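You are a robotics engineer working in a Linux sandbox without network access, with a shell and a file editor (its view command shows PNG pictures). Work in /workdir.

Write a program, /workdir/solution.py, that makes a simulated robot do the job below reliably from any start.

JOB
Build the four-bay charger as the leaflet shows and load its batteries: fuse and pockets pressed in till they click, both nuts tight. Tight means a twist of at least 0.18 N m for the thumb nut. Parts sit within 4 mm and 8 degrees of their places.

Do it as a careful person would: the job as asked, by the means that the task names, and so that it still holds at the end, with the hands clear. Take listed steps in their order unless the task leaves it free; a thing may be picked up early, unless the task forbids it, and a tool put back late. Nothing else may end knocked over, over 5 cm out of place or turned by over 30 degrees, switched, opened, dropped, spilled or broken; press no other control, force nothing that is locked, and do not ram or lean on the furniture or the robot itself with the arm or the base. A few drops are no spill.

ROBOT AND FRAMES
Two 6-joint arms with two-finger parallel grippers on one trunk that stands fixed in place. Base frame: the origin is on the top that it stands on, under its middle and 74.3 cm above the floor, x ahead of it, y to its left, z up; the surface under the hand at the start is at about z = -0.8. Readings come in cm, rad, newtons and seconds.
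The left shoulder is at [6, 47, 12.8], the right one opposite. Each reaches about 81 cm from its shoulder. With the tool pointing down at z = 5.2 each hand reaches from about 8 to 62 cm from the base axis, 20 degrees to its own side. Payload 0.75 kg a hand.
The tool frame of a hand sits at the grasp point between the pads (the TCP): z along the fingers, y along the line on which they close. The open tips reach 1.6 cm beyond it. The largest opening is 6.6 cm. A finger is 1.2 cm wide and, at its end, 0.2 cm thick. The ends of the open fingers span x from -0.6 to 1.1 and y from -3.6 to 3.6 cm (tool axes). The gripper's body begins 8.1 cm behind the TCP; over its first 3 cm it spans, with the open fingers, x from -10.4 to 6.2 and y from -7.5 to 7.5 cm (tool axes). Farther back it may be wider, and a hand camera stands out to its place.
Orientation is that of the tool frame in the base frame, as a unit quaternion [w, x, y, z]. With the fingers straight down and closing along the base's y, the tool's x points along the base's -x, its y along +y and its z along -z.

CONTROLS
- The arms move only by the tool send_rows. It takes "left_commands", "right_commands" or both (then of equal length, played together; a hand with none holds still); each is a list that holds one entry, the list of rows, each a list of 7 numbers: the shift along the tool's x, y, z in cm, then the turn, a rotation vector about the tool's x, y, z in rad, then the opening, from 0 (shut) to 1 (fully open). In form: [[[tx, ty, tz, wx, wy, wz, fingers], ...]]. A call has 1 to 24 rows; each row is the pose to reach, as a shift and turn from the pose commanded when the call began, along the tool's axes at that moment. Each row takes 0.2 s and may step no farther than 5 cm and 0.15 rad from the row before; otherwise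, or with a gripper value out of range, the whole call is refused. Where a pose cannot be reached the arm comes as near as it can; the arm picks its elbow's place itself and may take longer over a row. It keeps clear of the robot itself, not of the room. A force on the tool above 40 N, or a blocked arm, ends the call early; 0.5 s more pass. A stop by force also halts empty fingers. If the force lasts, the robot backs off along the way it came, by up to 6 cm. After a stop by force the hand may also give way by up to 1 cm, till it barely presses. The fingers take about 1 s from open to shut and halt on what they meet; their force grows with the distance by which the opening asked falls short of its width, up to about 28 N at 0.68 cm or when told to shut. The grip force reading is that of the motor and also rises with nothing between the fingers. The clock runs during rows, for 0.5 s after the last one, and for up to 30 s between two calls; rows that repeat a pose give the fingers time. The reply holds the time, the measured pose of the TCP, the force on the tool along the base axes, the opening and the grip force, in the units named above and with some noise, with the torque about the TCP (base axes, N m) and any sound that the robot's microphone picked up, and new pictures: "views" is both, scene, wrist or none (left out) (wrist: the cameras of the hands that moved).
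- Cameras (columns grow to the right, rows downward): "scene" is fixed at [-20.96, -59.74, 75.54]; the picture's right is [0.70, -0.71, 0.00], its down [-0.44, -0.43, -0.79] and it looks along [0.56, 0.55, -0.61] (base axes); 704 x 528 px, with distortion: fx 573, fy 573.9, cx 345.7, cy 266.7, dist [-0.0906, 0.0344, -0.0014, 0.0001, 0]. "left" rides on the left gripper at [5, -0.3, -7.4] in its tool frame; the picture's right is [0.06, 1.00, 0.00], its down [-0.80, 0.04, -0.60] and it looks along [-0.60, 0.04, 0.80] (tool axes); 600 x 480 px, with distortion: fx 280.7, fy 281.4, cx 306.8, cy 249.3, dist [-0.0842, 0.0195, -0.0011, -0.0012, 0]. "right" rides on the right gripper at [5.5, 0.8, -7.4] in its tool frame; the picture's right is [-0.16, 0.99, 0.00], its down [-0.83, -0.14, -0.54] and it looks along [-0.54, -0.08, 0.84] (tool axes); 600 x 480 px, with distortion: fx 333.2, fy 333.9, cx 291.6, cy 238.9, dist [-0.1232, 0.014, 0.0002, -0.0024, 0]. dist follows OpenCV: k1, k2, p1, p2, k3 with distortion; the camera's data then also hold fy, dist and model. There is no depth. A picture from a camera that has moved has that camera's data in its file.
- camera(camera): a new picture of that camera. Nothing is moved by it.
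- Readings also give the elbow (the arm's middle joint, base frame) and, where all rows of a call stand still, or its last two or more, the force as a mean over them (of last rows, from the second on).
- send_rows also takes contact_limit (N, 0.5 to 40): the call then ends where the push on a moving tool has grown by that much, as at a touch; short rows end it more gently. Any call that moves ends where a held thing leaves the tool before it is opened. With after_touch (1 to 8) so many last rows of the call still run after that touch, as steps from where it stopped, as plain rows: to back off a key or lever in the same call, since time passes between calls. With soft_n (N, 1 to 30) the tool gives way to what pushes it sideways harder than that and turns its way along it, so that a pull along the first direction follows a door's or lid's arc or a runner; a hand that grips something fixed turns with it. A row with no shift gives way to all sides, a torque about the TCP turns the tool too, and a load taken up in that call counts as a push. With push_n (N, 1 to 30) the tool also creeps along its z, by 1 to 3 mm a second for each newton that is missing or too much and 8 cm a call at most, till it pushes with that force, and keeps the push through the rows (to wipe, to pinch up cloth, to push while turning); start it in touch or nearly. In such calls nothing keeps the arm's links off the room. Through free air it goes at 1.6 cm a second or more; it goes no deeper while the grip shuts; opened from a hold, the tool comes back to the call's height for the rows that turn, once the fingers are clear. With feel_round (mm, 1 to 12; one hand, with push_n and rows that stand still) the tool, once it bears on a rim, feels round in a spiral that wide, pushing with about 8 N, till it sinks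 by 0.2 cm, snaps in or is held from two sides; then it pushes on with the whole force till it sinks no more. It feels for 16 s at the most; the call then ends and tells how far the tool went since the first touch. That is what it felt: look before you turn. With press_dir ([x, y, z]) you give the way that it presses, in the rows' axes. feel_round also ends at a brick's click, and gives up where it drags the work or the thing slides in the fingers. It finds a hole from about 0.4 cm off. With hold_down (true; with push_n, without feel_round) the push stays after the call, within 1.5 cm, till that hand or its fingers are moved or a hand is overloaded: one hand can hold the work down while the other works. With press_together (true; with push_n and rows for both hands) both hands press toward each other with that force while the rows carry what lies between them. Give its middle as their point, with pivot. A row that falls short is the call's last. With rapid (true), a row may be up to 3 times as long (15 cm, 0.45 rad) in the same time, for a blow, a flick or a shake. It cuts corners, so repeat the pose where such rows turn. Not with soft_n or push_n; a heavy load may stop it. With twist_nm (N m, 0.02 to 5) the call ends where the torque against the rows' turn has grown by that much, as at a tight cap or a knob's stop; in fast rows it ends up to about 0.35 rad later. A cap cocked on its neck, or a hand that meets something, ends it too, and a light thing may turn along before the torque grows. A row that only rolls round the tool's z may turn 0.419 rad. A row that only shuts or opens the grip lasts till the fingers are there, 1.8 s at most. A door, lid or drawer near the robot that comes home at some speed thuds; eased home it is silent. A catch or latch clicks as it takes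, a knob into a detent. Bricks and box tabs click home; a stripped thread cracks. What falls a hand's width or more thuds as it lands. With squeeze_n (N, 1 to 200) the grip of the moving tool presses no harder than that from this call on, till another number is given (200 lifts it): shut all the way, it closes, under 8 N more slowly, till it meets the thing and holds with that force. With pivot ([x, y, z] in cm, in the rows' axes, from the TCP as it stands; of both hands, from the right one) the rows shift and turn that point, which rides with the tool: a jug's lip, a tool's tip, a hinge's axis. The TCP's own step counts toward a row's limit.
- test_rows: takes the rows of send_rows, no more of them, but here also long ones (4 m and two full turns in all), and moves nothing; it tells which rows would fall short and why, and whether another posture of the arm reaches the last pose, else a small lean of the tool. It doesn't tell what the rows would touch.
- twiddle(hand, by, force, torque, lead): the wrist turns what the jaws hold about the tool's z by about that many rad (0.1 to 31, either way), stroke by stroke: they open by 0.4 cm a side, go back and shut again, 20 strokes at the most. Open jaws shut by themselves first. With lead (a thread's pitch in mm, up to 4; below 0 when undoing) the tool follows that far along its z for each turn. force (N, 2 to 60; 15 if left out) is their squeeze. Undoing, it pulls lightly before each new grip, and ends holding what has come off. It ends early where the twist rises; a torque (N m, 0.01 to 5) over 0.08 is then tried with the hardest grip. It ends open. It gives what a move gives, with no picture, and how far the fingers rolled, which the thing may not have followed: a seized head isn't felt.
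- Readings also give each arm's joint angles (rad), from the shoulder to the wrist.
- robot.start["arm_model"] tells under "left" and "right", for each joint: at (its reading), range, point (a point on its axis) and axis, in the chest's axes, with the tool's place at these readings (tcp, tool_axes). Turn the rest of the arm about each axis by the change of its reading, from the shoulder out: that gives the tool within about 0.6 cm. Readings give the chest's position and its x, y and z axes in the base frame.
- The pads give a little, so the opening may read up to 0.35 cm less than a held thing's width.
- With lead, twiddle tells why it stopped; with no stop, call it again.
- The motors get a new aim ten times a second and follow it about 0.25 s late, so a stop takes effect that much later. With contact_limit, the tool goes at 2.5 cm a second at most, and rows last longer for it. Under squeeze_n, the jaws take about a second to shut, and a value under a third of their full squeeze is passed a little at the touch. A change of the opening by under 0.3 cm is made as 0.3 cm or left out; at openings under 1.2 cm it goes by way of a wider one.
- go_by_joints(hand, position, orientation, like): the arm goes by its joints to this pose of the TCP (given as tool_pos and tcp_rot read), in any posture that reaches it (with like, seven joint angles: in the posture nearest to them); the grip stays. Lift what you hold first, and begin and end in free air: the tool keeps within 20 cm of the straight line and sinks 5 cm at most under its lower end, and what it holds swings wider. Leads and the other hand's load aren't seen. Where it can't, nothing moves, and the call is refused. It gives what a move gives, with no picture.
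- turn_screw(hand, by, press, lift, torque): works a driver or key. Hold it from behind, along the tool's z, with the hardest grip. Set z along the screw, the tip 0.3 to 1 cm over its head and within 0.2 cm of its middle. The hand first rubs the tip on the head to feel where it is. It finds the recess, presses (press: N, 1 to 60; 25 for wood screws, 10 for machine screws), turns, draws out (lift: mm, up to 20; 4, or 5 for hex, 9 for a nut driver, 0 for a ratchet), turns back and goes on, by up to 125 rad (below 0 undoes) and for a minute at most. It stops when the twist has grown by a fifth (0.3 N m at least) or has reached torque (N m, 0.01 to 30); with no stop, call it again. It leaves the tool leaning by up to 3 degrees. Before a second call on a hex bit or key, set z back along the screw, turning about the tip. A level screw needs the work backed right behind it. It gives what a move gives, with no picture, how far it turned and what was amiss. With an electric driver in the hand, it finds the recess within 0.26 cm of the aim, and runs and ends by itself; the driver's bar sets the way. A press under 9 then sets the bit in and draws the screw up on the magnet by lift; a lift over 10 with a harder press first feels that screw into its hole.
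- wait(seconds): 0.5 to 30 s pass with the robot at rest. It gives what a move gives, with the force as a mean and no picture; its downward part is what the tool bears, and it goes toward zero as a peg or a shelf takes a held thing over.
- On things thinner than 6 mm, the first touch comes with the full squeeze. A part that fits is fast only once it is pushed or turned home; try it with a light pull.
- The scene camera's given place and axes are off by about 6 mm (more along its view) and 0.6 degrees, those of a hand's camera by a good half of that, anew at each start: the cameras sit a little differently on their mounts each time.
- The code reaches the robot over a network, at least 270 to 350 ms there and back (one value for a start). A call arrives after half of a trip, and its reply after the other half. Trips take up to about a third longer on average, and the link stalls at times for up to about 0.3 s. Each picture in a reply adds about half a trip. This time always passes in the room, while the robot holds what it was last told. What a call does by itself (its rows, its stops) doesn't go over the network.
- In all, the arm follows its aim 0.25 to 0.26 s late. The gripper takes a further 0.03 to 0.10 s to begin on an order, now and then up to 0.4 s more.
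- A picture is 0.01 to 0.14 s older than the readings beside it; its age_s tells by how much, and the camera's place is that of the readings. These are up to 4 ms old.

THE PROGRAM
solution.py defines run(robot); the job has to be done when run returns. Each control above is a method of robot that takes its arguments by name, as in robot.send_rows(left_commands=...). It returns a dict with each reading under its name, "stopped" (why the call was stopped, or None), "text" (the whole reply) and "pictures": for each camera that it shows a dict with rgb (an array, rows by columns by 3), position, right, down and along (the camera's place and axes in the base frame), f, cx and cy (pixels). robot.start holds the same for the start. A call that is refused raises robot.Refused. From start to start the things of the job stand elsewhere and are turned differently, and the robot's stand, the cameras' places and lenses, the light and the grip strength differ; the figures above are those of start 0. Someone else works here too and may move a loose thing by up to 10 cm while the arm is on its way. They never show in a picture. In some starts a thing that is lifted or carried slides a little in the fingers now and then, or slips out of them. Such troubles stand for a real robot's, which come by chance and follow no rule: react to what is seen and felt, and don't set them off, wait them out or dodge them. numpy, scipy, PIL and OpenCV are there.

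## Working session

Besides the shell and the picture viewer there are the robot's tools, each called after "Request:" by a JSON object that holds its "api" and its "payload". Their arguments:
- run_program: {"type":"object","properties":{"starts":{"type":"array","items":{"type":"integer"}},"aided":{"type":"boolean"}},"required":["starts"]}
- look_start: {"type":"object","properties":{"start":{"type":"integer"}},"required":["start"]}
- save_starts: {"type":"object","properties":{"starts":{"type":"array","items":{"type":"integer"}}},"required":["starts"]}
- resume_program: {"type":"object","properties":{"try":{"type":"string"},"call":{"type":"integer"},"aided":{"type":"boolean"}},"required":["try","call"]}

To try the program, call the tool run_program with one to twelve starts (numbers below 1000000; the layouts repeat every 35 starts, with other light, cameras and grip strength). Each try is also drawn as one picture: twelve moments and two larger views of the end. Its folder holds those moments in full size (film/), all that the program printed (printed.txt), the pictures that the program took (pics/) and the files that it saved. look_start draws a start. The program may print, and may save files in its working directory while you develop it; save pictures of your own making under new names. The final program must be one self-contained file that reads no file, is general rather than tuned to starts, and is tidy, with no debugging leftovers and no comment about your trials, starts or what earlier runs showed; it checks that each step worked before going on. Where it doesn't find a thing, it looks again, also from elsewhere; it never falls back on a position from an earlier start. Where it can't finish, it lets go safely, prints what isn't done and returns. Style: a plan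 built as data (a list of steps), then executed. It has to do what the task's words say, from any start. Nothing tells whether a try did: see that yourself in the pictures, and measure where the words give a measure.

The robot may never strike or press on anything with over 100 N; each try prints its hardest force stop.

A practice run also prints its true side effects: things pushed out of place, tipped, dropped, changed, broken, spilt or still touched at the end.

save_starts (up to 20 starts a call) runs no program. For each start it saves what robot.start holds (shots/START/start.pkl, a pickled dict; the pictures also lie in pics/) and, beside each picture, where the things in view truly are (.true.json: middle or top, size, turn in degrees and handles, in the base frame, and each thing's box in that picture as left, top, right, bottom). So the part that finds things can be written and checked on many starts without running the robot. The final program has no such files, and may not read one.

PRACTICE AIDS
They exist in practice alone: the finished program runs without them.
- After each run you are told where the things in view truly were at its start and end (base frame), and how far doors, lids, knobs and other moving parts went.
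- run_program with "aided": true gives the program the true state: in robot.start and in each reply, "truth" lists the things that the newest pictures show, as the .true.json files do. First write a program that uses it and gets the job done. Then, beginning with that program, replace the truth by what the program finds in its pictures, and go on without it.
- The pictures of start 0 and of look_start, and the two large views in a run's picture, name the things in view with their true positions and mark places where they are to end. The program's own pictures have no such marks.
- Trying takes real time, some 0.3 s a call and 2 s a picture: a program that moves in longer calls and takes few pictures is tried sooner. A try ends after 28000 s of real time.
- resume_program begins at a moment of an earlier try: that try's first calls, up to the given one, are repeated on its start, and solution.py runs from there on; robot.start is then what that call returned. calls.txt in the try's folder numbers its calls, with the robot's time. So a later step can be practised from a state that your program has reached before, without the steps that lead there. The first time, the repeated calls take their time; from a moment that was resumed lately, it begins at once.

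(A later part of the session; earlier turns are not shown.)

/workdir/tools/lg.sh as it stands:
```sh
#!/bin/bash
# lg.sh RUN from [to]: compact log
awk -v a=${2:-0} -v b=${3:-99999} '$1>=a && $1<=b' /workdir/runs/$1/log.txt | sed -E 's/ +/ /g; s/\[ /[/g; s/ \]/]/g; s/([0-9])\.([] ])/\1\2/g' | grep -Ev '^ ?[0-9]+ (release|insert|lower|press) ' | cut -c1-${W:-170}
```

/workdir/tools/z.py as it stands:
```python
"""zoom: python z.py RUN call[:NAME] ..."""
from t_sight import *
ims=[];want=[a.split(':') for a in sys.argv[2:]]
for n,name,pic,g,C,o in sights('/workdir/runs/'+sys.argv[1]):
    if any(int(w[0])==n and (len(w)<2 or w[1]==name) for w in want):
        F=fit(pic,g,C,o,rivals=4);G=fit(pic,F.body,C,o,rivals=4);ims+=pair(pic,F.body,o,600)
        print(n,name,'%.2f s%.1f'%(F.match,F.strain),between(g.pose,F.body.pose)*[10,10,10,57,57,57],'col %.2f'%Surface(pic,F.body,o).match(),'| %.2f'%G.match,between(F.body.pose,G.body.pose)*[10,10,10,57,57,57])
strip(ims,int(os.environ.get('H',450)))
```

```bash
cd /workdir && W=170 tools/lg.sh 033_start10 | grep -Ev 'sight (cover|chassis)|settle|no grip'
```

```text
 750 STEP 11
 751 >> test_rows left hand would fall short: row 1, 2 (row 1: joint 6 at its end (1 is at the shoulder); short by 4.9 cm and 0.244 rad; another posture of the arm reache
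 752 >> test_rows every row is in reach
 752 CARRY pocket left via [30 40] from [32 35] tilt 45 45 w3.61 cost 11.2
 755 sight pocket ok 0.67 n292 s3.0 [1.9 3 -1.9 -0.6 0.1 0.4] T[185 57 -2] t90
 758 grasp [0.2 -0 -0.2 0 -0.1 -0] w3.34
 760 sight pocket ok 0.64 n426 s1.1 [-1.7 -0.2 -0.1 -0.5 0.8 -2.8] T[182 59 28] t90
 763 sight pocket ok 0.50 n422 s0.6 [0.8 -0.3 -0.1 0.1 0 0.3] T[174 82 49] t90
 766 dip 0.24 [-1.5 -1.3 -1.2 -0.5 0.3 -0.2] F[2 1 17] w3.33
 769 CARRY pocket left final from [29 40] tilt 53 37 w2.39 cost 5.7
 772 sight pocket ok 0.73 n307 s1.6 [-1.3 1.3 0 -0.7 0.3 0.3] T[176 82 20] t90
 775 grasp [-1.7 0 2.7 0 0.3 0] w2.35
 777 sight pocket ok 0.69 n472 s1.0 [-1.3 0.4 -0.1 1 0.1 0.6] T[174 83 51] t90
 781 sight pocket ok 0.59 n438 s2.2 [3.8 -0.1 -2.2 -0.3 -2.4 -0.3] T[199 -26 101] t90
 786 sight pocket ok 0.59 n450 s1.0 [0.2 -0 -0.3 -0.1 0.1 -0] T[197 -23 78] t90
 790 dip 1.07 [-0.9 -0.1 6.6 0 0.1 0] F[-3 2 2] w2.34
 791 >> send_rows heard: snap
 792 push (12,) {} [1.8 -0.8 -2.7 -0.1 -0.6 0.1] F[1 0 3] w2.34
 805 study True [-0.8 0.1 -2.9 1.2 0.6 -0.1] F[5 -8 0] w6.59 
 805 check [-0.8 0.1 -2.9 1.2 0.6 -0.1] F[5 -8 0] w6.59
 805 STEP 12
 806 >> test_rows left hand would fall short: row 1, 2 (row 1: joint 6 at its end (1 is at the shoulder); short by 8.4 cm and 0.14 rad; another posture of the arm reaches
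 806 CARRY pocket left via [23 36] from [22 28] tilt 45 45 w3.61 cost 11.2
 809 sight pocket ok 0.67 n289 s1.5 [0.4 1.5 1.1 -0.3 -0 -0.4] T[99 -2 -2] t90
 812 grasp [-0.1 0 0.3 0 -0.2 0] w3.33
 814 sight pocket ok 0.59 n431 s1.6 [-1 0.2 0.5 -1.4 0 -0.1] T[101 -3 28] t90
 817 sight pocket ok 0.43 n440 s1.6 [-0.4 -0.5 0.1 -0.6 0.2 -0] T[103 48 50] t90
 820 dip 0.26 [-1.2 -0.6 -0.2 -0.2 -0.1 -0.3] F[3 -3 20] w3.33
 824 >> test_rows every row is in reach
 824 CARRY pocket left final from [23 36] tilt 60 30 w2.39 cost 5.7
 827 sight pocket ok 0.76 n306 s2.2 [-2 -0.8 -0.9 0 0.3 0.4] T[103 48 21] t90
 830 grasp [1.2 0 2.2 -0 -0 0] w2.34
 832 sight pocket ok 0.61 n462 s0.8 [-0.1 0.3 0.3 0.8 -1.5 0.1] T[102 49 52] t90
 835 sight pocket ok 0.66 n420 s1.1 [-1.6 -0.1 0.8 -0 1.8 -0.1] T[99 -16 103] t90
 839 sight pocket ok 0.61 n454 s1.3 [0.8 -0.1 -0.7 -0.1 -0.7 0] T[98 -18 76] t90
 845 dip 1.32 [-0.4 0.5 7.4 0 0.1 0.1] F[1 -1 3] w2.34
 846 dip 0.30 [-1.1 0.1 5 -0.1 0.4 0] F[0 0 2] w2.34
 847 >> send_rows heard: snap
 848 push (12,) {} [-0.2 -0.3 -1.6 -0 0 -0.4] F[0 4 4] w2.34
 852 sight pocket ok 0.66 n314 s0.7 [0.1 0.5 -0.3 -0.5 0.4 0.2] T[98 -16 58] t90
 852 check [-0.2 0.3 -1.7 -0.5 0.4 -0.2] F[1 -1 -4] w4.34
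 852 STEP 13
 853 >> test_rows left hand would fall short: row 1, 2 (row 1: joint 6 at its end (1 is at the shoulder); short by 3.9 cm and 0.157 rad; another posture of the arm reache
 853 CARRY pocket left via [24 39] from [14 30] tilt 45 45 w3.61 cost 11.5
 858 sight pocket ok 0.59 n304 s0.4 [1 -0 0.4 0.1 -0.1 0] T[0 1 -5] t90
 861 grasp [0.3 -0 1.3 -0 0.2 -0] w3.33
 862 >> send_rows stopped in row 6 (left hand): the held thing left the tool; the commanded pose is now the measured one
 862 !! The pocket: it slipped in the fingers.
 863 sight pocket FAIL 0.15 n204 s2.2 [0 0 0 0 0 0] T[-5 -15 25] t90
 863 sight pocket FAIL 0.20 n248 s2.4 [0 0 0 0 0 0] T[-5 -15 25] t90
 880 search [('pocket', 0.6, array([14., 32., 1]), array([0., 1., -0])), ('pocket', 0.36, array([12., 31., 3]), array([0., 0., -1])), ('pocket', 0.26, array([14., 29., 3]
 880 CARRY pocket left via [23 37] from [14 32] tilt 37 52 w3.61 cost 11.6
 883 sight pocket ok 0.62 n289 s1.6 [-0.2 -0.3 0.2 0.7 0.1 -0.1] T[1 0 -6] t90
 886 grasp [0.6 0 0.7 -0 0.4 0] w3.33
 888 sight pocket ok 0.54 n331 s1.8 [1.2 2.3 0.6 1.3 1 -0.8] T[1 0 -4] t91
 891 sight pocket ok 0.85 n332 s0.3 [0.2 0.1 -0 0.1 -0.1 0.4] T[2 1 0] t90
 894 dip 0.35 [2.2 -1.4 -0.4 -0.3 0.5 1.2] F[-4 0 25] w3.33
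 897 CARRY pocket left final from [23 37] tilt 53 37 w2.39 cost 6.0
 900 sight pocket ok 0.65 n307 s2.3 [-0.9 -1.5 -0.5 1.2 1.2 -0] T[2 0 -3] t90
 903 grasp [-0.6 -0 -0.2 -0 0.1 0] w2.35
 905 sight pocket ok 0.54 n453 s1.1 [-0.7 0.6 0.5 1.2 -1.2 0.2] T[2 0 -2] t90
 909 sight pocket ok 0.67 n441 s1.3 [-0.1 -0.1 -1.7 -0.1 1.7 0.3] T[195 -109 102] t90
 911 sight pocket ok 0.65 n443 s0.5 [0.1 0 -0.1 0 0 0.1] T[0 -3 -3] t3
 912 dip 1.45 [-0.3 -0.7 5.5 -0 0.1 0.1] F[-2 0 3] w2.34
 914 push (12,) {} [2.7 0.1 -0.1 0.2 -0.9 0.1] F[-2 2 -1] w2.34
 918 sight pocket ok 0.69 n260 s0.9 [0.4 0.5 -0.4 -0.2 0 -0.3] T[1 -5 -3] t0
 918 check [2.9 0.2 -0.4 -0.1 -0.9 -0.2] F[4 -7 -1] w4.34
 918 CARRY pocket right final from [32 -5] tilt 7 8 w2.39 cost 3.3
 921 sight pocket ok 0.65 n501 s2.1 [0.4 -0.1 -0.4 -0.1 -0 -0.1] T[1 -5 -4] t0
 924 grasp [0.2 0 2.4 -0 -0.3 0] w2.34
 925 >> send_rows heard: snap
 926 push (30,) {} [1.6 0.2 -3.8 0.6 0.4 0.2] F[1 0 1] w2.34
 939 study True [-0.8 0 -2.9 0.5 0.1 -0.3] F[1 1 2] w6.59 T[1 -1 -4] t0
 939 check [-0.8 0 -2.9 0.5 0.1 -0.3] F[1 1 2] w6.59
 939 CARRY pocket right final from [32 -4] tilt 1 0 w2.39 cost 3.4
 941 sight pocket ok 0.70 n250 s0.9 [0.3 0.2 -0.7 -0.4 -0.5 0.1] T[1 -1 -5] t0
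 944 grasp [3 0 4.2 0 0.4 -0] w2.34
 946 push (30,) {} [-1.5 -0.9 -4.7 0.1 0.8 0.2] F[1 1 -1] w2.34
 958 study True [-0.3 1 -2.4 0.8 0.1 0.4] F[4 4 0] w6.59 T[2 -1 -3] t0
 958 check [-0.3 1 -2.4 0.8 0.1 0.4] F[4 4 0] w6.59
 958 STEP 14
 959 >> test_rows left hand would fall short: row 1, 2 (row 1: joint 6 at its end (1 is at the shoulder); short by 4.9 cm and 0.244 rad; another posture of the arm reache
 959 CARRY pocket left via [22 34] from [11 6] tilt 23 68 w3.61 cost 12.8
 964 sight pocket ok 0.73 n217 s0.9 [-1.7 -0.2 2 0.1 0.1 0.2] T[1 -1 -5] t90
 967 grasp [1.9 0 0.9 0 0.3 -0] w3.28
 969 sight pocket ok 0.78 n293 s1.2 [0.2 0.5 0.5 -0.4 -0.4 -1] T[1 -2 -5] t89
 974 sight pocket ok 0.84 n294 s0.4 [-0 0 0 0.1 -0.1 0.6] T[3 0 0] t90
 977 dip 0.37 [2.6 -1.3 -0.5 -0.2 0.6 1.5] F[-4 -3 21] w3.26
 980 CARRY pocket left final from [22 34] tilt 53 37 w2.39 cost 6.1
 983 sight pocket ok 0.68 n305 s1.8 [-1.6 -1.1 -0.2 1.5 0.3 0] T[1 0 -2] t90
 986 grasp [-0.8 -0 -0.7 0 -0.1 0] w2.35
 988 sight pocket ok 0.58 n450 s0.5 [0.2 0.3 -0.1 0.5 -1.2 0.3] T[1 -1 -3] t90
 992 sight pocket ok 0.66 n442 s1.0 [0.2 0.2 -0.1 0.3 0.1 0.1] T[0 -3 -3] t1
 998 sight pocket ok 0.63 n452 s0.4 [0.1 -0 -0.1 -0 -0.1 -0.1] T[1 -3 -2] t1
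1008 dip 1.18 [-0.5 0.4 6.3 0.1 -0.1 -0.1] F[-1 2 3] w2.34
1010 push (12,) {} [2.2 0.1 -0.5 0 -0.7 -0.3] F[-2 3 3] w2.34
1014 sight pocket ok 0.69 n255 s1.3 [0.6 -1.2 0.4 -0.2 0.5 -0.2] T[-1 -4 -4] t0
1014 check [2.5 0.1 0 -0.2 -0.2 -0.3] F[3 -7 -2] w3.94
1014 CARRY pocket right final from [22 -4] tilt 0 0 w2.39 cost 3.2
1017 sight pocket ok 0.67 n271 s4.0 [-1.7 0.1 1.3 -0.2 -0.1 0.1] T[0 -2 -2] t0
1020 grasp [-2 0 0.2 -0 -0.1 -0] w2.34
1021 >> send_rows heard: snap
1022 push (30,) {} [-0.7 -0.3 -3 0 0.9 -0.3] F[0 -1 1] w2.34
1034 study True [0 1.4 -2 0.5 -0.3 -0.6] F[4 7 0] w6.59 T[2 -1 -4] t0
1034 check [0 1.4 -2 0.5 -0.3 -0.6] F[4 7 0] w6.59
1034 STEP 15
1035 >> test_rows every row is in reach
1035 CARRY pack right final from [16 -30] tilt 14 15 w1.54 cost 3.8
1037 sight pack ok 0.42 n356 s0.8 [1.5 -0.6 -0.5 0.1 0 0.5] T[0 -1 -3] t0
1040 grasp [0.1 -0 0.2 -0 0 0] w1.50
1042 sight pack ok 0.62 n313 s1.1 [0.1 -0.2 2 -0.4 -0.4 -0.5] T[0 -2 -1] t0
1046 sight pack ok 0.57 n349 s1.6 [-0.5 0.2 -1.7 0.4 0.5 0.2] T[1 -3 -3] t2
1051 sight pack ok 0.58 n356 s0.8 [0.9 0.1 0.1 0.1 -0.6 0] T[1 -2 -3] t2
1054 dip 0.66 [-1.3 0.9 24.2 0.3 0.4 0.1] F[1 2 1] w1.50
1055 dip 0.30 [0.9 -0.3 19.6 -0.2 -0.5 0.1] F[-7 -10 -3] w1.50
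1057 dip 0.40 [0.5 0.3 -0.6 0 0.3 0.2] F[-3 -6 5] w1.50
1061 sight pack FAIL 0.41 n297 s1.2 [0 0 0 0 0 0] T[1 -2 -3] t0
1073 study True [-0.5 0.7 1.3 -0.5 0.3 0.1] F[2 7 0] w6.59 T[2 -1 -2] t0
1073 check [-0.5 0.7 1.3 -0.5 0.3 0.1] F[2 7 0] w6.59
1073 STEP 16
1074 >> test_rows every row is in reach
1074 CARRY pack right final from [21 -29] tilt 7 8 w1.54 cost 3.5
1077 sight pack ok 0.57 n239 s1.6 [0.4 -1.1 0.6 -0.6 0.3 -0.8] T[1 -2 -2] t0
1080 dip 0.14 
1081 grasp [-0.8 -0 1.9 -0 -0.3 -0] w1.50
1083 sight pack ok 0.43 n403 s1.5 [4.8 0.7 2.3 0.6 -2.6 -0.1] T[0 1 0] t0
1086 sight pack ok 0.63 n381 s1.4 [-4.7 -0.2 -1.1 -0.1 2.8 -0.2] T[1 -1 0] t2
1088 sight pack ok 0.62 n383 s0.5 [0 -0.1 -0.2 -0.1 -0.1 -0] T[1 -1 -1] t0
1089 dip 1.16 [0.9 -1.2 22.4 -0.1 -0.7 0.3] F[-4 -10 -3] w1.50
1094 sight pack ok 0.60 n257 s0.6 [0.3 0 0.3 -0.1 -0 -0.1] T[1 -1 -1] t0
1094 check [-0 0.9 1.8 0.2 -0.1 0.2] F[0 0 -4] w3.50
1094 STEP 17
1094 CARRY pack right final from [26 -28] tilt 1 0 w1.54 cost 3.2
1096 sight pack ok 0.59 n228 s0.4 [-0.1 -0.4 0.2 0.1 0.1 -0.3] T[2 -2 -2] t0
1099 grasp [-1.1 -0 1.5 -0 -0.1 -0] w1.50
1101 sight pack ok 0.55 n314 s1.0 [-2.9 0.9 -0.3 0.7 1.8 0.8] T[1 -3 -3] t0
1104 sight pack ok 0.68 n245 s1.7 [-3 0.2 -1.3 0.3 2.1 -0.5] T[3 0 -3] t1
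1107 sight pack ok 0.68 n261 s0.9 [-0.1 0.2 -0.1 0.2 0 -0.1] T[1 0 -4] t3
1118 dip 1.43 [-1.5 -1.2 18.7 -0.3 -0.6 0.2] F[-5 -6 -2] w1.50
1134 study True [-1.2 -6.3 0.9 -4.3 -0.6 0.2] F[-1 1 1] w6.59 T[-1 -1 -2] t0
1134 check [-1.2 -6.3 0.9 -4.3 -0.6 0.2] F[-1 1 1] w6.59
1134 CARRY pack right final from [31 -4] tilt 8 8 w1.54 cost 3.4
1138 sight pack ok 0.71 n193 s0.6 [0.2 0.2 0.3 -0.7 0.5 -0.4] T[-1 -2 -2] t0
1141 grasp [0.5 -0 0.8 -0 0.3 -0] w1.54
1156 study True [-1.8 -1.1 1.2 -0 0.2 -0.4] F[1 0 2] w6.59 T[1 -1 -2] t0
1156 check [-1.8 -1.1 1.2 -0 0.2 -0.4] F[1 0 2] w6.59
1156 STEP 18
1156 CARRY pack right final from [12 -31] tilt 0 0 w1.54 cost 3.1
1158 sight pack ok 0.47 n241 s1.4 [-1.7 0.1 1.1 -0 0.1 0.4] T[0 -1 -2] t0
1161 grasp [-0.6 -0 -0.5 0 0.1 0] w1.50
1163 sight pack ok 0.52 n379 s1.0 [-5.5 -0 -0.2 -0.1 3.9 -0.3] T[0 1 -3] t1
1165 sight pack ok 0.62 n291 s0.7 [-0.6 0.1 -0.6 0 0.4 -0.2] T[2 1 -4] t4
1167 sight pack ok 0.64 n287 s0.4 [0.6 0.1 0 0.1 -0.4 0] T[0 1 -4] t4
1171 dip 1.04 [0.6 -0.6 20.8 -0.3 -0.7 0.1] F[-2 -5 -1] w1.50
1173 dip 0.40 [-13.2 -0.8 12.5 0.9 3.1 0.2] F[2 12 18] w1.50
1174 >> send_rows the right tool went since the first touch: [0.06, 0.45, -0.79] / stopped in row 6 (right hand): it sank and bears again, or is held from two sides; the 
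1175 push (10,) {'feel_round': 3} [-15.1 -0.7 5.1 0.6 1.4 -0.4] F[-1 -3 -4] w1.50
1187 study False [3.3 -2.9 0.6 -2.3 -9.5 -1.4] F[-4 -6 -2] w6.59 T[0 -2 -12] t28
1187 check [3.3 -2.9 0.6 -2.3 -9.5 -1.4] F[-4 -6 -2] w6.59
1187 !! The pack: it is not to be found.
1201 search [('pack', 0.16, array([26., -28., 0]), array([0., 0., 1])), ('pack', 0.08, array([37., 3., 0]), array([0., 0., 1])), ('pack', 0.06, array([6., -2., 7]), array
1253 search [('pack', 0.52, array([20., -29., 0]), array([0., 1., 0])), ('pack', 0.31, array([14., -31., 0]), array([0., 0., 1])), ('pack', 0.29, array([54., -15., 7]), a
```

View /workdir/runs/033_start10/film.png

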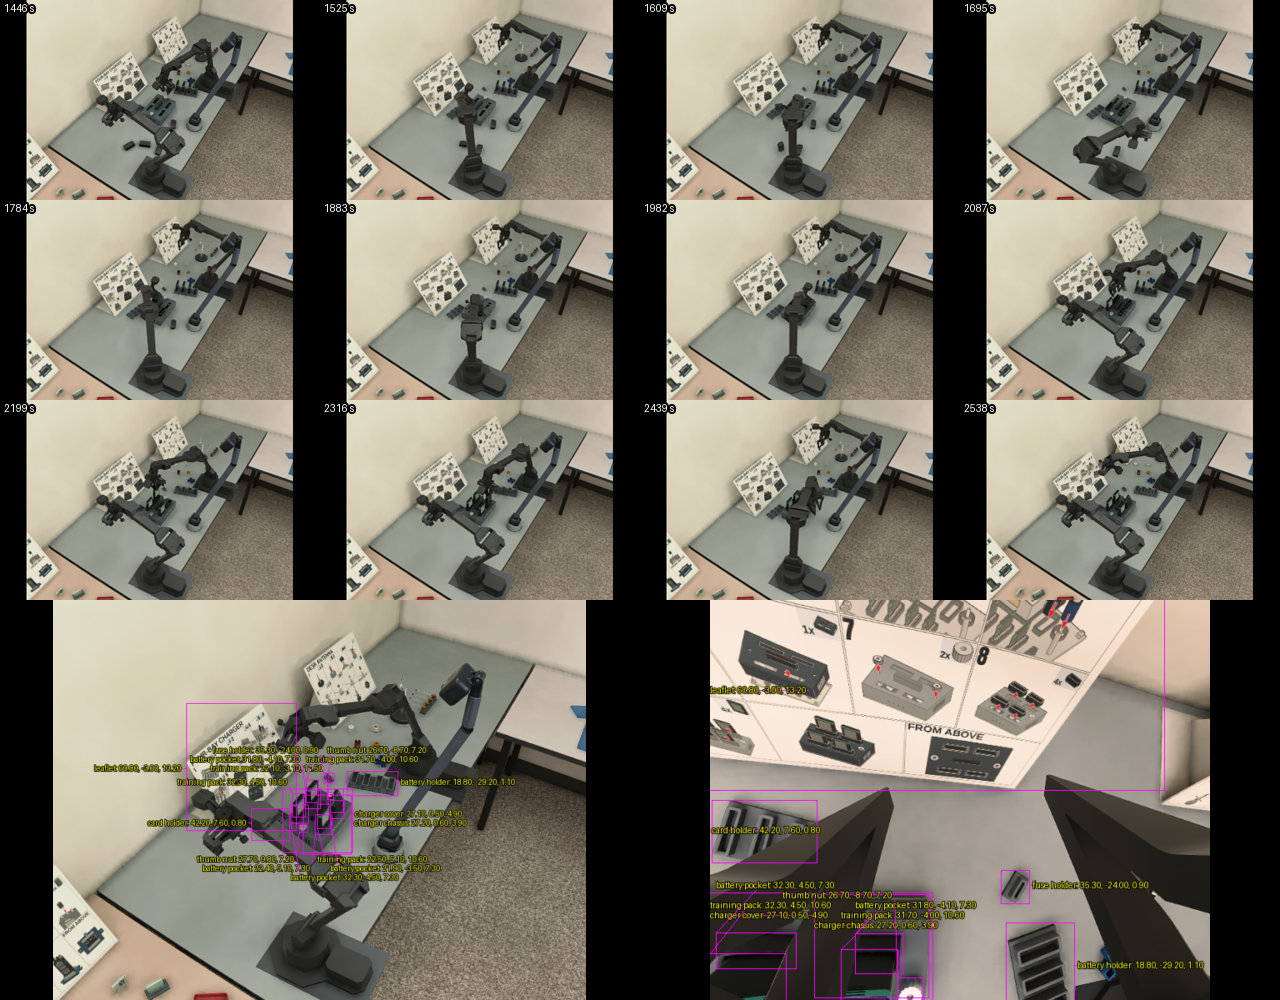

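```bash
cd /workdir/tools && cat t_sight.py | head -40; ./lg.sh 033_start10 | grep 'sight cover' | awk '{print $1,$4,$5,$(NF-3),$(NF-2),$(NF-1)}' | tr '\n' ';' | cut -c1-900; H=400 OMP_NUM_THREADS=1 python z.py 033_start10 1158:PACK 1167:PACK
```

```text
from dev import *
import rec,dev
def sights(d):
    L=rec.load(d+'/rec.pkl');B=lambda b:Body(FINGERS[b[0]] if b[0] in(1,-1) else getattr(dev,b[0]).model,b[1],b[2])
    for n,k,g,C,O in rec.load(d+'/sights.pkl'):
        yield n,g[0],Picture(rec.unpack(L[k][2])['pictures'][L[k][1]['camera']]),B(g),C,[B(o) for o in O]
if __name__=='__main__':
  R=np.random.default_rng(0)
  for d in sys.argv[2:]:
    out=d[-8:]
    for n,name,pic,g,C,O in sights(d):
        if name not in sys.argv[1]:continue
        t0=time.time();F=fit(pic,g,C,O,rivals=4);dt=time.time()-t0;good=0
        for i in range(5):
            G=fit(pic,F.body.changed(square_root(C)@R.normal(size=7)*.7),C,O,rivals=4)
            good+=norm(G.body.points(g.model.corners)-F.body.points(g.model.corners)).max()<.12
        out+=' %d:%.2f/%.1f/%d'%(n,F.match,F.strain,good)
    print(out,'%.2fs'%dt)

def pair(pic,b,o,size=800):
    a=overlay(pic,[b],o,size=size)
    O=Outline(pic,b,list(o),1500);lo=np.maximum(O.pixel.min(0)-18,0).astype(int);hi=np.minimum(O.pixel.max(0)+18,pic.extent).astype(int)
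    im=(255*(pic.raw[lo[1]:hi[1],lo[0]:hi[0],::-1]/255.)**.6).astype(np.uint8)
    return [a,cv2.resize(im,a.shape[1::-1],interpolation=cv2.INTER_CUBIC)]
def strip(ims,h=700,out='/workdir/tmp/a.png',W=1900):
    ims=[cv2.resize(i,(max(1,i.shape[1]*h//i.shape[0]),h),interpolation=cv2.INTER_AREA) for i in ims];rows=[[]]
    for i in ims:
        if sum(x.shape[1] for x in rows[-1])+i.shape[1]>W:rows.append([])
        rows[-1].append(i)
    rows=[np.hstack(r) for r in rows];w=max(r.shape[1] for r in rows)
    cv2.imwrite(out,np.vstack([np.pad(r,((0,0),(0,w-r.shape[1]),(0,0))) for r in rows]))
781 ok 0.66 T[1 -2 -2];786 ok 0.68 T[1 -2 -2];796 ok 0.72 T[1 -2 -2];835 ok 0.70 T[1 -2 -2];839 ok 0.77 T[1 -2 -2];852 ok 0.76 T[1 -2 -2];909 ok 0.83 T[1 -2 -2];911 ok 0.81 T[1 -2 -2];918 ok 0.81 T[1 -2 -2];930 ok 0.58 T[1 -1 -2];950 ok 0.58 T[1 -2 -2];992 ok 0.70 T[1 -2 -2];998 ok 0.64 T[1 -2 -2];1014 ok 0.74 T[0 -2 -2];1026 ok 0.70 T[1 -1 -2];1046 ok 0.65 T[1 -1 -2];1051 ok 0.63 T[1 -1 -2];1061 ok 0.66 T[1 -1 -2];1086 ok 0.76 T[1 -1 -2];1088 ok 0.76 T[1 -1 -2];1094 ok 0.79 T[1 -1 -2];1104 ok 0.52 T[2 -1 -2];1107 ok 0.52 T[2 -1 -2];1123 ok 0.65 T[1 -2 -2];1146 ok 0.66 T[1 -2 -2];1165 ok 0.66 T[1 -2 -2];1167 ok 0.69 T[1 -2 -2];1179 ok 0.75 T[1 -1 -2];
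1158 PACK 0.48 s1.4 [-1.97  0.27  1.65  0.05  0.28  0.38] col 0.56 | 0.47 [ 0.37 -0.43  0.33  0.08 -0.13 -1.28]
1167 PACK 0.64 s0.4 [ 0.64  0.08  0.07  0.1  -0.48  0.03] col 0.46 | 0.64 [ 0.27  0.05  0.07  0.04 -0.22 -0.01]
```

View /workdir/tmp/a.png

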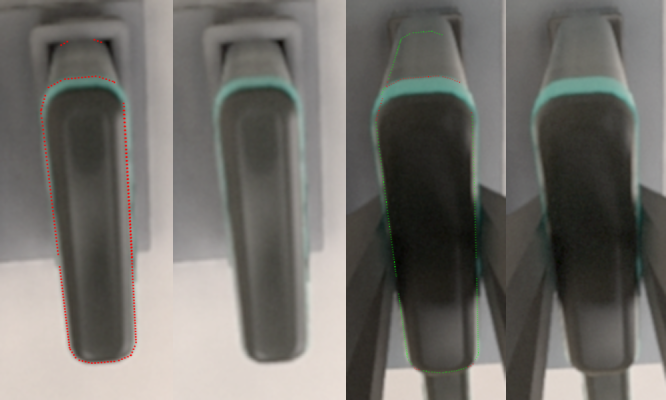

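```bash
cd /workdir && cat src/c_vision.py
```

```text
# --------------------------------------------------------------------------
# Fitting a model to a picture
# --------------------------------------------------------------------------

@dataclass
class Body:
    """A model at a pose and a size."""
    model: Model
    pose: np.ndarray
    size: float = 1.0

    def seen_from(self, viewpoint):
        return Body(self.model, inverse(viewpoint) @ self.pose, self.size)

    def changed(self, step):
        return Body(self.model, self.pose @ nudge(step), self.size + step[6])

    def points(self, local):
        return carry(self.pose, np.asarray(local) * self.size)

    @property
    def middle(self):
        return self.points(self.model.middle)

    @property
    def radius(self):
        return self.model.radius * self.size


def tones(colours):
    """Lightness and two hues of colours given as multiples of the table's."""
    red, green, blue = np.moveaxis(colours, -1, 0)
    light = (red + green + blue) / 3
    return np.stack([1.6 * (light - 1) / (light + 1), 2 * (red - green) / (light + 0.3),
                     (red + green - 2 * blue) / (light + 0.3)], -1).astype(np.float32)


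class Picture:
    """One camera picture with its lens."""

    def __init__(self, data):
        self.raw = np.ascontiguousarray(data["rgb"], np.uint8)
        self.focal = np.array([data["f"], data.get("fy", data["f"])], float)
        self.centre = np.array([data["cx"], data["cy"]], float)
        self.lens = np.array(data.get("dist", np.zeros(5)), float)
        self.extent = np.array(self.raw.shape[1::-1])
        left, _, right = np.linalg.svd(np.array([data["right"], data["down"], data["along"]], float).T)
        self.read_pose = pose(data["position"], left @ right)
        self.up, self.white = self.read_pose[2, :3], np.array(TABLE, float)

    def project(self, points):
        depth = np.maximum(points[..., 2], 1e-3)
        x, y = points[..., 0] / depth, points[..., 1] / depth
        k1, k2, p1, p2, k3 = self.lens
        r2 = np.minimum(x * x + y * y, 3.0)
        radial = 1 + r2 * (k1 + r2 * (k2 + r2 * k3)) + 2 * (p1 * np.clip(y, -2, 2) + p2 * np.clip(x, -2, 2))
        return np.stack([x * radial + p2 * r2, y * radial + p1 * r2], -1) * self.focal + self.centre

    def slopes(self, points):
        """How the points' pixels move with the points: n x 2 x 3."""
        moved = self.project(points[:, None] + 1e-3 * np.eye(3)) - self.project(points)[:, None]
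        return moved.transpose(0, 2, 1) * 1e3

    def rays(self, pixels):
        pixels = np.asarray(pixels, float)
        rays = np.concatenate([(pixels - self.centre) / self.focal, np.ones_like(pixels[..., :1])], -1)
        for _ in range(12):
            rays[..., :2] += (pixels - self.project(rays)) / self.focal
        return unit(rays)

    def holds(self, pixels, margin=3):
        return ((pixels >= margin) & (pixels <= self.extent - 1 - margin)).all(-1)

    def colours(self, pixels, blur=0.7):
        flat = np.asarray(pixels, np.float32).reshape(-1, 2)
        grid = np.resize(flat, (len(flat) // 256 + 1, 256, 2))
        found = cv2.remap(smoothed(self, blur), grid, None, cv2.INTER_LINEAR, borderMode=cv2.BORDER_REPLICATE)
        return found.reshape(-1, 3)[:len(flat)].reshape(*np.shape(pixels)[:-1], 3)

    def tones(self, pixels, blur=0.7):
        return tones(self.colours(pixels, blur) / self.white)


def smoothed(picture, blur):
    return cv2.GaussianBlur(picture.raw.astype(np.float32), (0, 0), blur)


def cast(bodies, rays, up=Z):
    """Distance, colour, normal and body number of what unit rays from the origin meet first."""
    far, owner = np.full(len(rays), 1e3), np.full(len(rays), -1)
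    colour, normal = np.tile(np.array(TABLE, float), (len(rays), 1)), np.zeros((len(rays), 3))
    for number, body in enumerate(bodies):
        middle, axes = body.middle, body.pose[:3, :3]
        beyond = middle @ middle - body.radius ** 2
        near = np.flatnonzero(rays @ middle > math.sqrt(beyond)) if beyond > 0 else np.arange(len(rays))
        if len(near):
            ray, hit_far, hit_colour, hit_normal = body.model.cast(
                -body.pose[:3, 3] @ axes / body.size, rays[near] @ axes)
            first = hit_far * body.size < far[near[ray]]
            ray = near[ray[first]]
            far[ray], normal[ray], owner[ray] = hit_far[first] * body.size, hit_normal[first] @ axes.T, number
            colour[ray] = hit_colour[first] * (0.68 + 0.32 * np.maximum(normal[ray] @ up, 0))[:, None]
    return far, colour, normal, owner


def contrast(first, second):
    """The step from one colour to another, much the same in any light."""
    return (second - first) / ((first + second).mean(-1, keepdims=True) / 2 + 25) / math.sqrt(3)


def motions(body, points, slopes):
    """How the pixels of points on a body move with its shift, turn and size: n x 2 x 7."""
    local, shift = (points - body.pose[:3, 3]) @ body.pose[:3, :3], slopes @ body.pose[:3, :3]
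    return np.concatenate([shift, np.cross(local[:, None], shift), shift @ local[:, :, None] / body.size], 2)


class Surface:
    """Points on those faces of a body that a picture should show, with their tones."""

    def __init__(self, picture, body, others, most=900):
        pixels = picture.project(body.points(body.model.corners))
        pixels = np.random.default_rng(0).uniform(pixels.min(0), pixels.max(0), (900, 2))
        rays = picture.rays(pixels)
        far, colours, _, owner = cast([body], rays, picture.up)
        shown = np.flatnonzero((owner == 0) & picture.holds(pixels) & (cast(others, rays)[0] > far))
        self.picture, self.share, shown = picture, len(shown) / max((owner == 0).sum(), 1), shown[:most]
        self.pixel, self.wanted, points = pixels[shown], tones(colours[shown] / TABLE), rays[shown] * far[shown, None]
        self.motion = motions(body, points, picture.slopes(points))

    def match(self, changes=np.zeros(7), blur=0.7):
        """How well (0 to 1) the picture has these tones, for one change of the body or for many."""
        found = self.picture.tones(self.pixel + np.einsum("nij,...j->...ni", self.motion, changes), blur)
        hue, miss = norm(self.wanted[:, 1:]), self.wanted - found
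        misses = (miss[..., 0] / 0.45) ** 2 + (norm(miss[..., 1:]) / (0.12 + 0.45 * hue)) ** 2
        return np.exp(-0.5 * misses) @ (0.2 + hue) / ((0.2 + hue).sum() + 1e-9)


class Outline:
    """Points on those edges of a body that a picture should show."""

    def __init__(self, picture, body, others, most=500):
        model, axes = body.model, body.pose[:3, :3]
        eye = -body.pose[:3, 3] @ axes / body.size
        facing = model.edge_sides[..., :3] @ eye + model.edge_sides[..., 3] > 0
        edges = np.flatnonzero(np.where(model.sharp, facing.any(1), facing.sum(1) == 1))
        ends = body.points(model.corners[model.edge_ends[edges]])
        lengths = norm(unit(ends[:, 0]) - unit(ends[:, 1])) * picture.focal[0]
        marks = np.arange(0.5, lengths.sum(), max(1.5, lengths.sum() / (12 * most)))
        which = np.searchsorted(np.cumsum(lengths), marks)
        share = (np.cumsum(lengths)[which] - marks) / lengths[which]
        course = ends[which, 1] - ends[which, 0]
        self.edge, self.share, self.course = edges[which], share, unit(course)
        self.point = ends[which, 0] + share[:, None] * course
        self.pixel = picture.project(self.point)
        shown = np.flatnonzero(picture.holds(self.pixel) & (self.point[:, 2] > 1))
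        self.keep(shown[::len(shown) // (2 * most) + 1])
        self.slope = picture.slopes(self.point)
        along = unit(np.einsum("nij,nj->ni", self.slope, self.course))
        self.across = along[:, ::-1] * (1, -1)
        self.judge(body, others, picture.up)
        self.motion = motions(body, self.point, self.slope)
        self.pull = np.einsum("ni,nij->nj", self.across, self.motion)

    def __len__(self):
        return len(self.point)

    def keep(self, chosen):
        for name, values in vars(self).items():
            setattr(self, name, values[chosen])

    def judge(self, body, others, up):
        """Drops hidden points and seams, and notes the colour step to expect at the rest."""
        aside = np.zeros_like(self.point)
        aside[:, :2] = np.linalg.solve(self.slope[:, :, :2], self.across[:, :, None])[..., 0]
        probes = self.point + np.array([-2.5, -0.1, 0.1, 2.5])[:, None, None] * aside
        far, colour, normal, owner = (found.reshape(4, len(self), *found.shape[1:])
                                      for found in cast([body, *others], unit(probes).reshape(-1, 3), up))
        distance = norm(self.point)
        step = contrast(colour[1], colour[2])
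        self.clear = (norm(step) > 0.45) | (norm(step - step.mean(1, keepdims=True)) > 0.3)
        self.step = np.where(self.clear[:, None], unit(step), unit(np.ones(3)))
        self.usual = np.where(self.clear, 0.25 * np.minimum(norm(step), 1), 0.08)
        shown = (far[1:3].min(0) > distance - 0.12) & (owner[1:3] == 0).any(0)
        shown &= ~((owner > 0) & (far < distance - 1.0)).any(0)
        folded = ((normal[1] * normal[2]).sum(1) < 0.7) | (np.abs(far[1] - far[2]) > 0.3)
        beside = np.stack([contrast(colour[0], colour[1]), contrast(colour[2], colour[3])])
        rival = np.where(self.clear, (beside * self.step).sum(2), norm(beside)).max(0) > 0.4
        self.keep(shown & ~rival & (self.clear | folded | (norm(step) > 0.2)))

    def strength(self, steps):
        """How much colour steps (points x any x 3) look like the expected edges, from 0 to 1."""
        size = np.einsum("nmk,nk->nm", steps, self.step.astype(steps.dtype))
        size = np.where(self.clear[:, None], np.maximum(size, 0), size) ** 2
        return size / (size + self.usual[:, None] ** 2)

    @property
    def worth(self):
        return np.where(self.clear, 1.0, 0.4)

    def peaks(self, picture, reach):
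        """Offsets and strengths of the picture's edges along each point's normal."""
        offsets = np.arange(-reach - 1.5, reach + 1.6, 0.5)
        line = picture.colours(self.pixel[:, None] + offsets[:, None] * self.across[:, None])
        rise = np.abs(np.einsum("nmk,nk->nm", line[:, 4:] - line[:, :-4], self.step))
        before, here, after = rise[:, :-2], rise[:, 1:-1], rise[:, 2:]
        top = (here > before) & (here >= after)
        fine = 0.25 * (after - before) / np.maximum(2 * here - before - after, 1e-6)
        strength = self.strength(contrast(line[:, :-6], line[:, 6:]))
        return offsets[3:-3] + np.where(top, fine, 0), np.where(top, strength, 0)


@dataclass
class Fit:
    """A fitted body, what the picture tells of its pose and size, and how well it matches."""
    body: Body
    information: np.ndarray
    gradient: np.ndarray
    match: float
    points: int
    strain: float

    def told(self, guess, slack):
        """Information and gradient at the guess, if the fit itself may be off by `slack`."""
        change = np.append(between(guess.pose, self.body.pose), self.body.size - guess.size)
        weaken = np.linalg.inv(np.eye(7) + self.information @ slack)
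        return weaken @ self.information, weaken @ (self.gradient + self.information @ change)


def square_root(covariance):
    values, vectors = np.linalg.eigh(covariance)
    return vectors * np.sqrt(np.maximum(values, 1e-12))


def distinct(changes, scores, scale, count):
    """The best changes that lie apart by more than 1, once multiplied by `scale`."""
    changes, chosen = changes[np.argsort(-scores)], []
    while len(changes) and len(chosen) < count:
        chosen.append(changes[0])
        changes = changes[norm((changes - changes[0]) @ scale) > 1]
    return np.array(chosen)


def search(picture, outline, surface, root):
    """Looks over the whole uncertainty for changes that lay the outline on the picture's edges, the best first."""
    motion = outline.motion @ root
    values, vectors = np.linalg.eigh((outline.pull @ root).T @ (outline.pull @ root) / len(outline))
    reach = np.sqrt(np.maximum(values, 1e-9))
    widest = min(2.0 ** round(math.log2(max(reach[-1] / 3, 1))), 4.0)
    random = np.random.default_rng(0)
    count = int(np.clip(25 * np.prod(np.maximum(1.6 * reach / widest, 1)), 100, 2500))
    tries = (random.normal(size=(count, 7)) * random.uniform(0.3, 1.5, (count, 1)) * (reach > 0.4 * widest)) @ vectors.T
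    for blur in [blur for blur in (4.0, 2.0, 2.0, 1.0, 1.0) if blur <= widest]:
        pixels = (outline.pixel[:, None] + (motion @ tries.T).transpose(0, 2, 1)).astype(np.float32)
        aside = (1.2 * blur * outline.across[:, None]).astype(np.float32)
        steps = contrast(picture.colours(pixels - aside, blur), picture.colours(pixels + aside, blur))
        scores = outline.worth @ outline.strength(steps / 2) / outline.worth.sum() - 0.004 * norm(tries) ** 2
        scores += 0.6 * surface.match(tries @ root.T, blur)
        best = distinct(tries, scores, vectors * reach / (1 + 0.5 * blur), 10)
        scatter = np.where(reach > 0.2 * blur, np.minimum(0.6 * blur / reach, 0.6), 0)
        tries = np.repeat(best, 30, 0)
        tries = np.concatenate([best, tries + (random.normal(size=tries.shape) * scatter) @ vectors.T])
    return best


def refine(picture, guess, root, change, others, most):
    """Draws the outline of the changed guess onto the nearest edges."""
    for widths in ((2.5, 2.5, 1.8, 1.8, 1.2), (1.5, 1.2, 1.0, 1.0), (1.0, 0.8, 0.8)):
        start, outline = change, Outline(picture, guess.changed(root @ change), others, most)
        if len(outline) < 8:
            return Fit(guess, np.zeros((7, 7)), np.zeros(7), 0.0, 0, 0.0)
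        offsets, strengths = outline.peaks(picture, 2 * widths[0] + 1)
        pull, rows = outline.pull @ root, np.arange(len(outline))
        trust = outline.worth / (0.35 + 0.1 * np.bincount(outline.edge)[outline.edge])
        for width in widths:
            support = strengths * np.exp(-0.5 * ((offsets - (pull @ (change - start))[:, None]) / width) ** 2)
            best = support.argmax(1)
            offset, weight = offsets[rows, best], support[rows, best] * trust / width ** 2
            change = start + np.linalg.solve((pull.T * weight) @ pull + np.eye(7), pull.T @ (weight * offset) - start)
    miss = offset - pull @ (change - start)
    match = outline.worth @ (strengths[rows, best] * np.exp(-0.5 * (miss / 1.2) ** 2)) / outline.worth.sum()
    return Fit(guess.changed(root @ change), (outline.pull.T * weight) @ outline.pull,
               outline.pull.T @ (weight * miss), float(match), len(outline), float(norm(change)))


def fit(picture, guess, covariance, others=(), most=500, rivals=0):
    """Fits a body (in the camera's frame) to the picture, given the uncertainty of its pose and size."""
    root, starts = square_root(covariance), [np.zeros(7)]
    outline = Outline(picture, guess, others, 150)
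    if len(outline) >= 8 and np.mean(norm(outline.pull @ root)) > 1.2:
        found = search(picture, outline, Surface(picture, guess, others, 80), root)
        starts = [found[0], *starts, *found[1:]][:1 + rivals]
    return max((refine(picture, guess, root, start, others, most) for start in starts),
               key=lambda result: result.match - 0.006 * result.strain ** 2)
```

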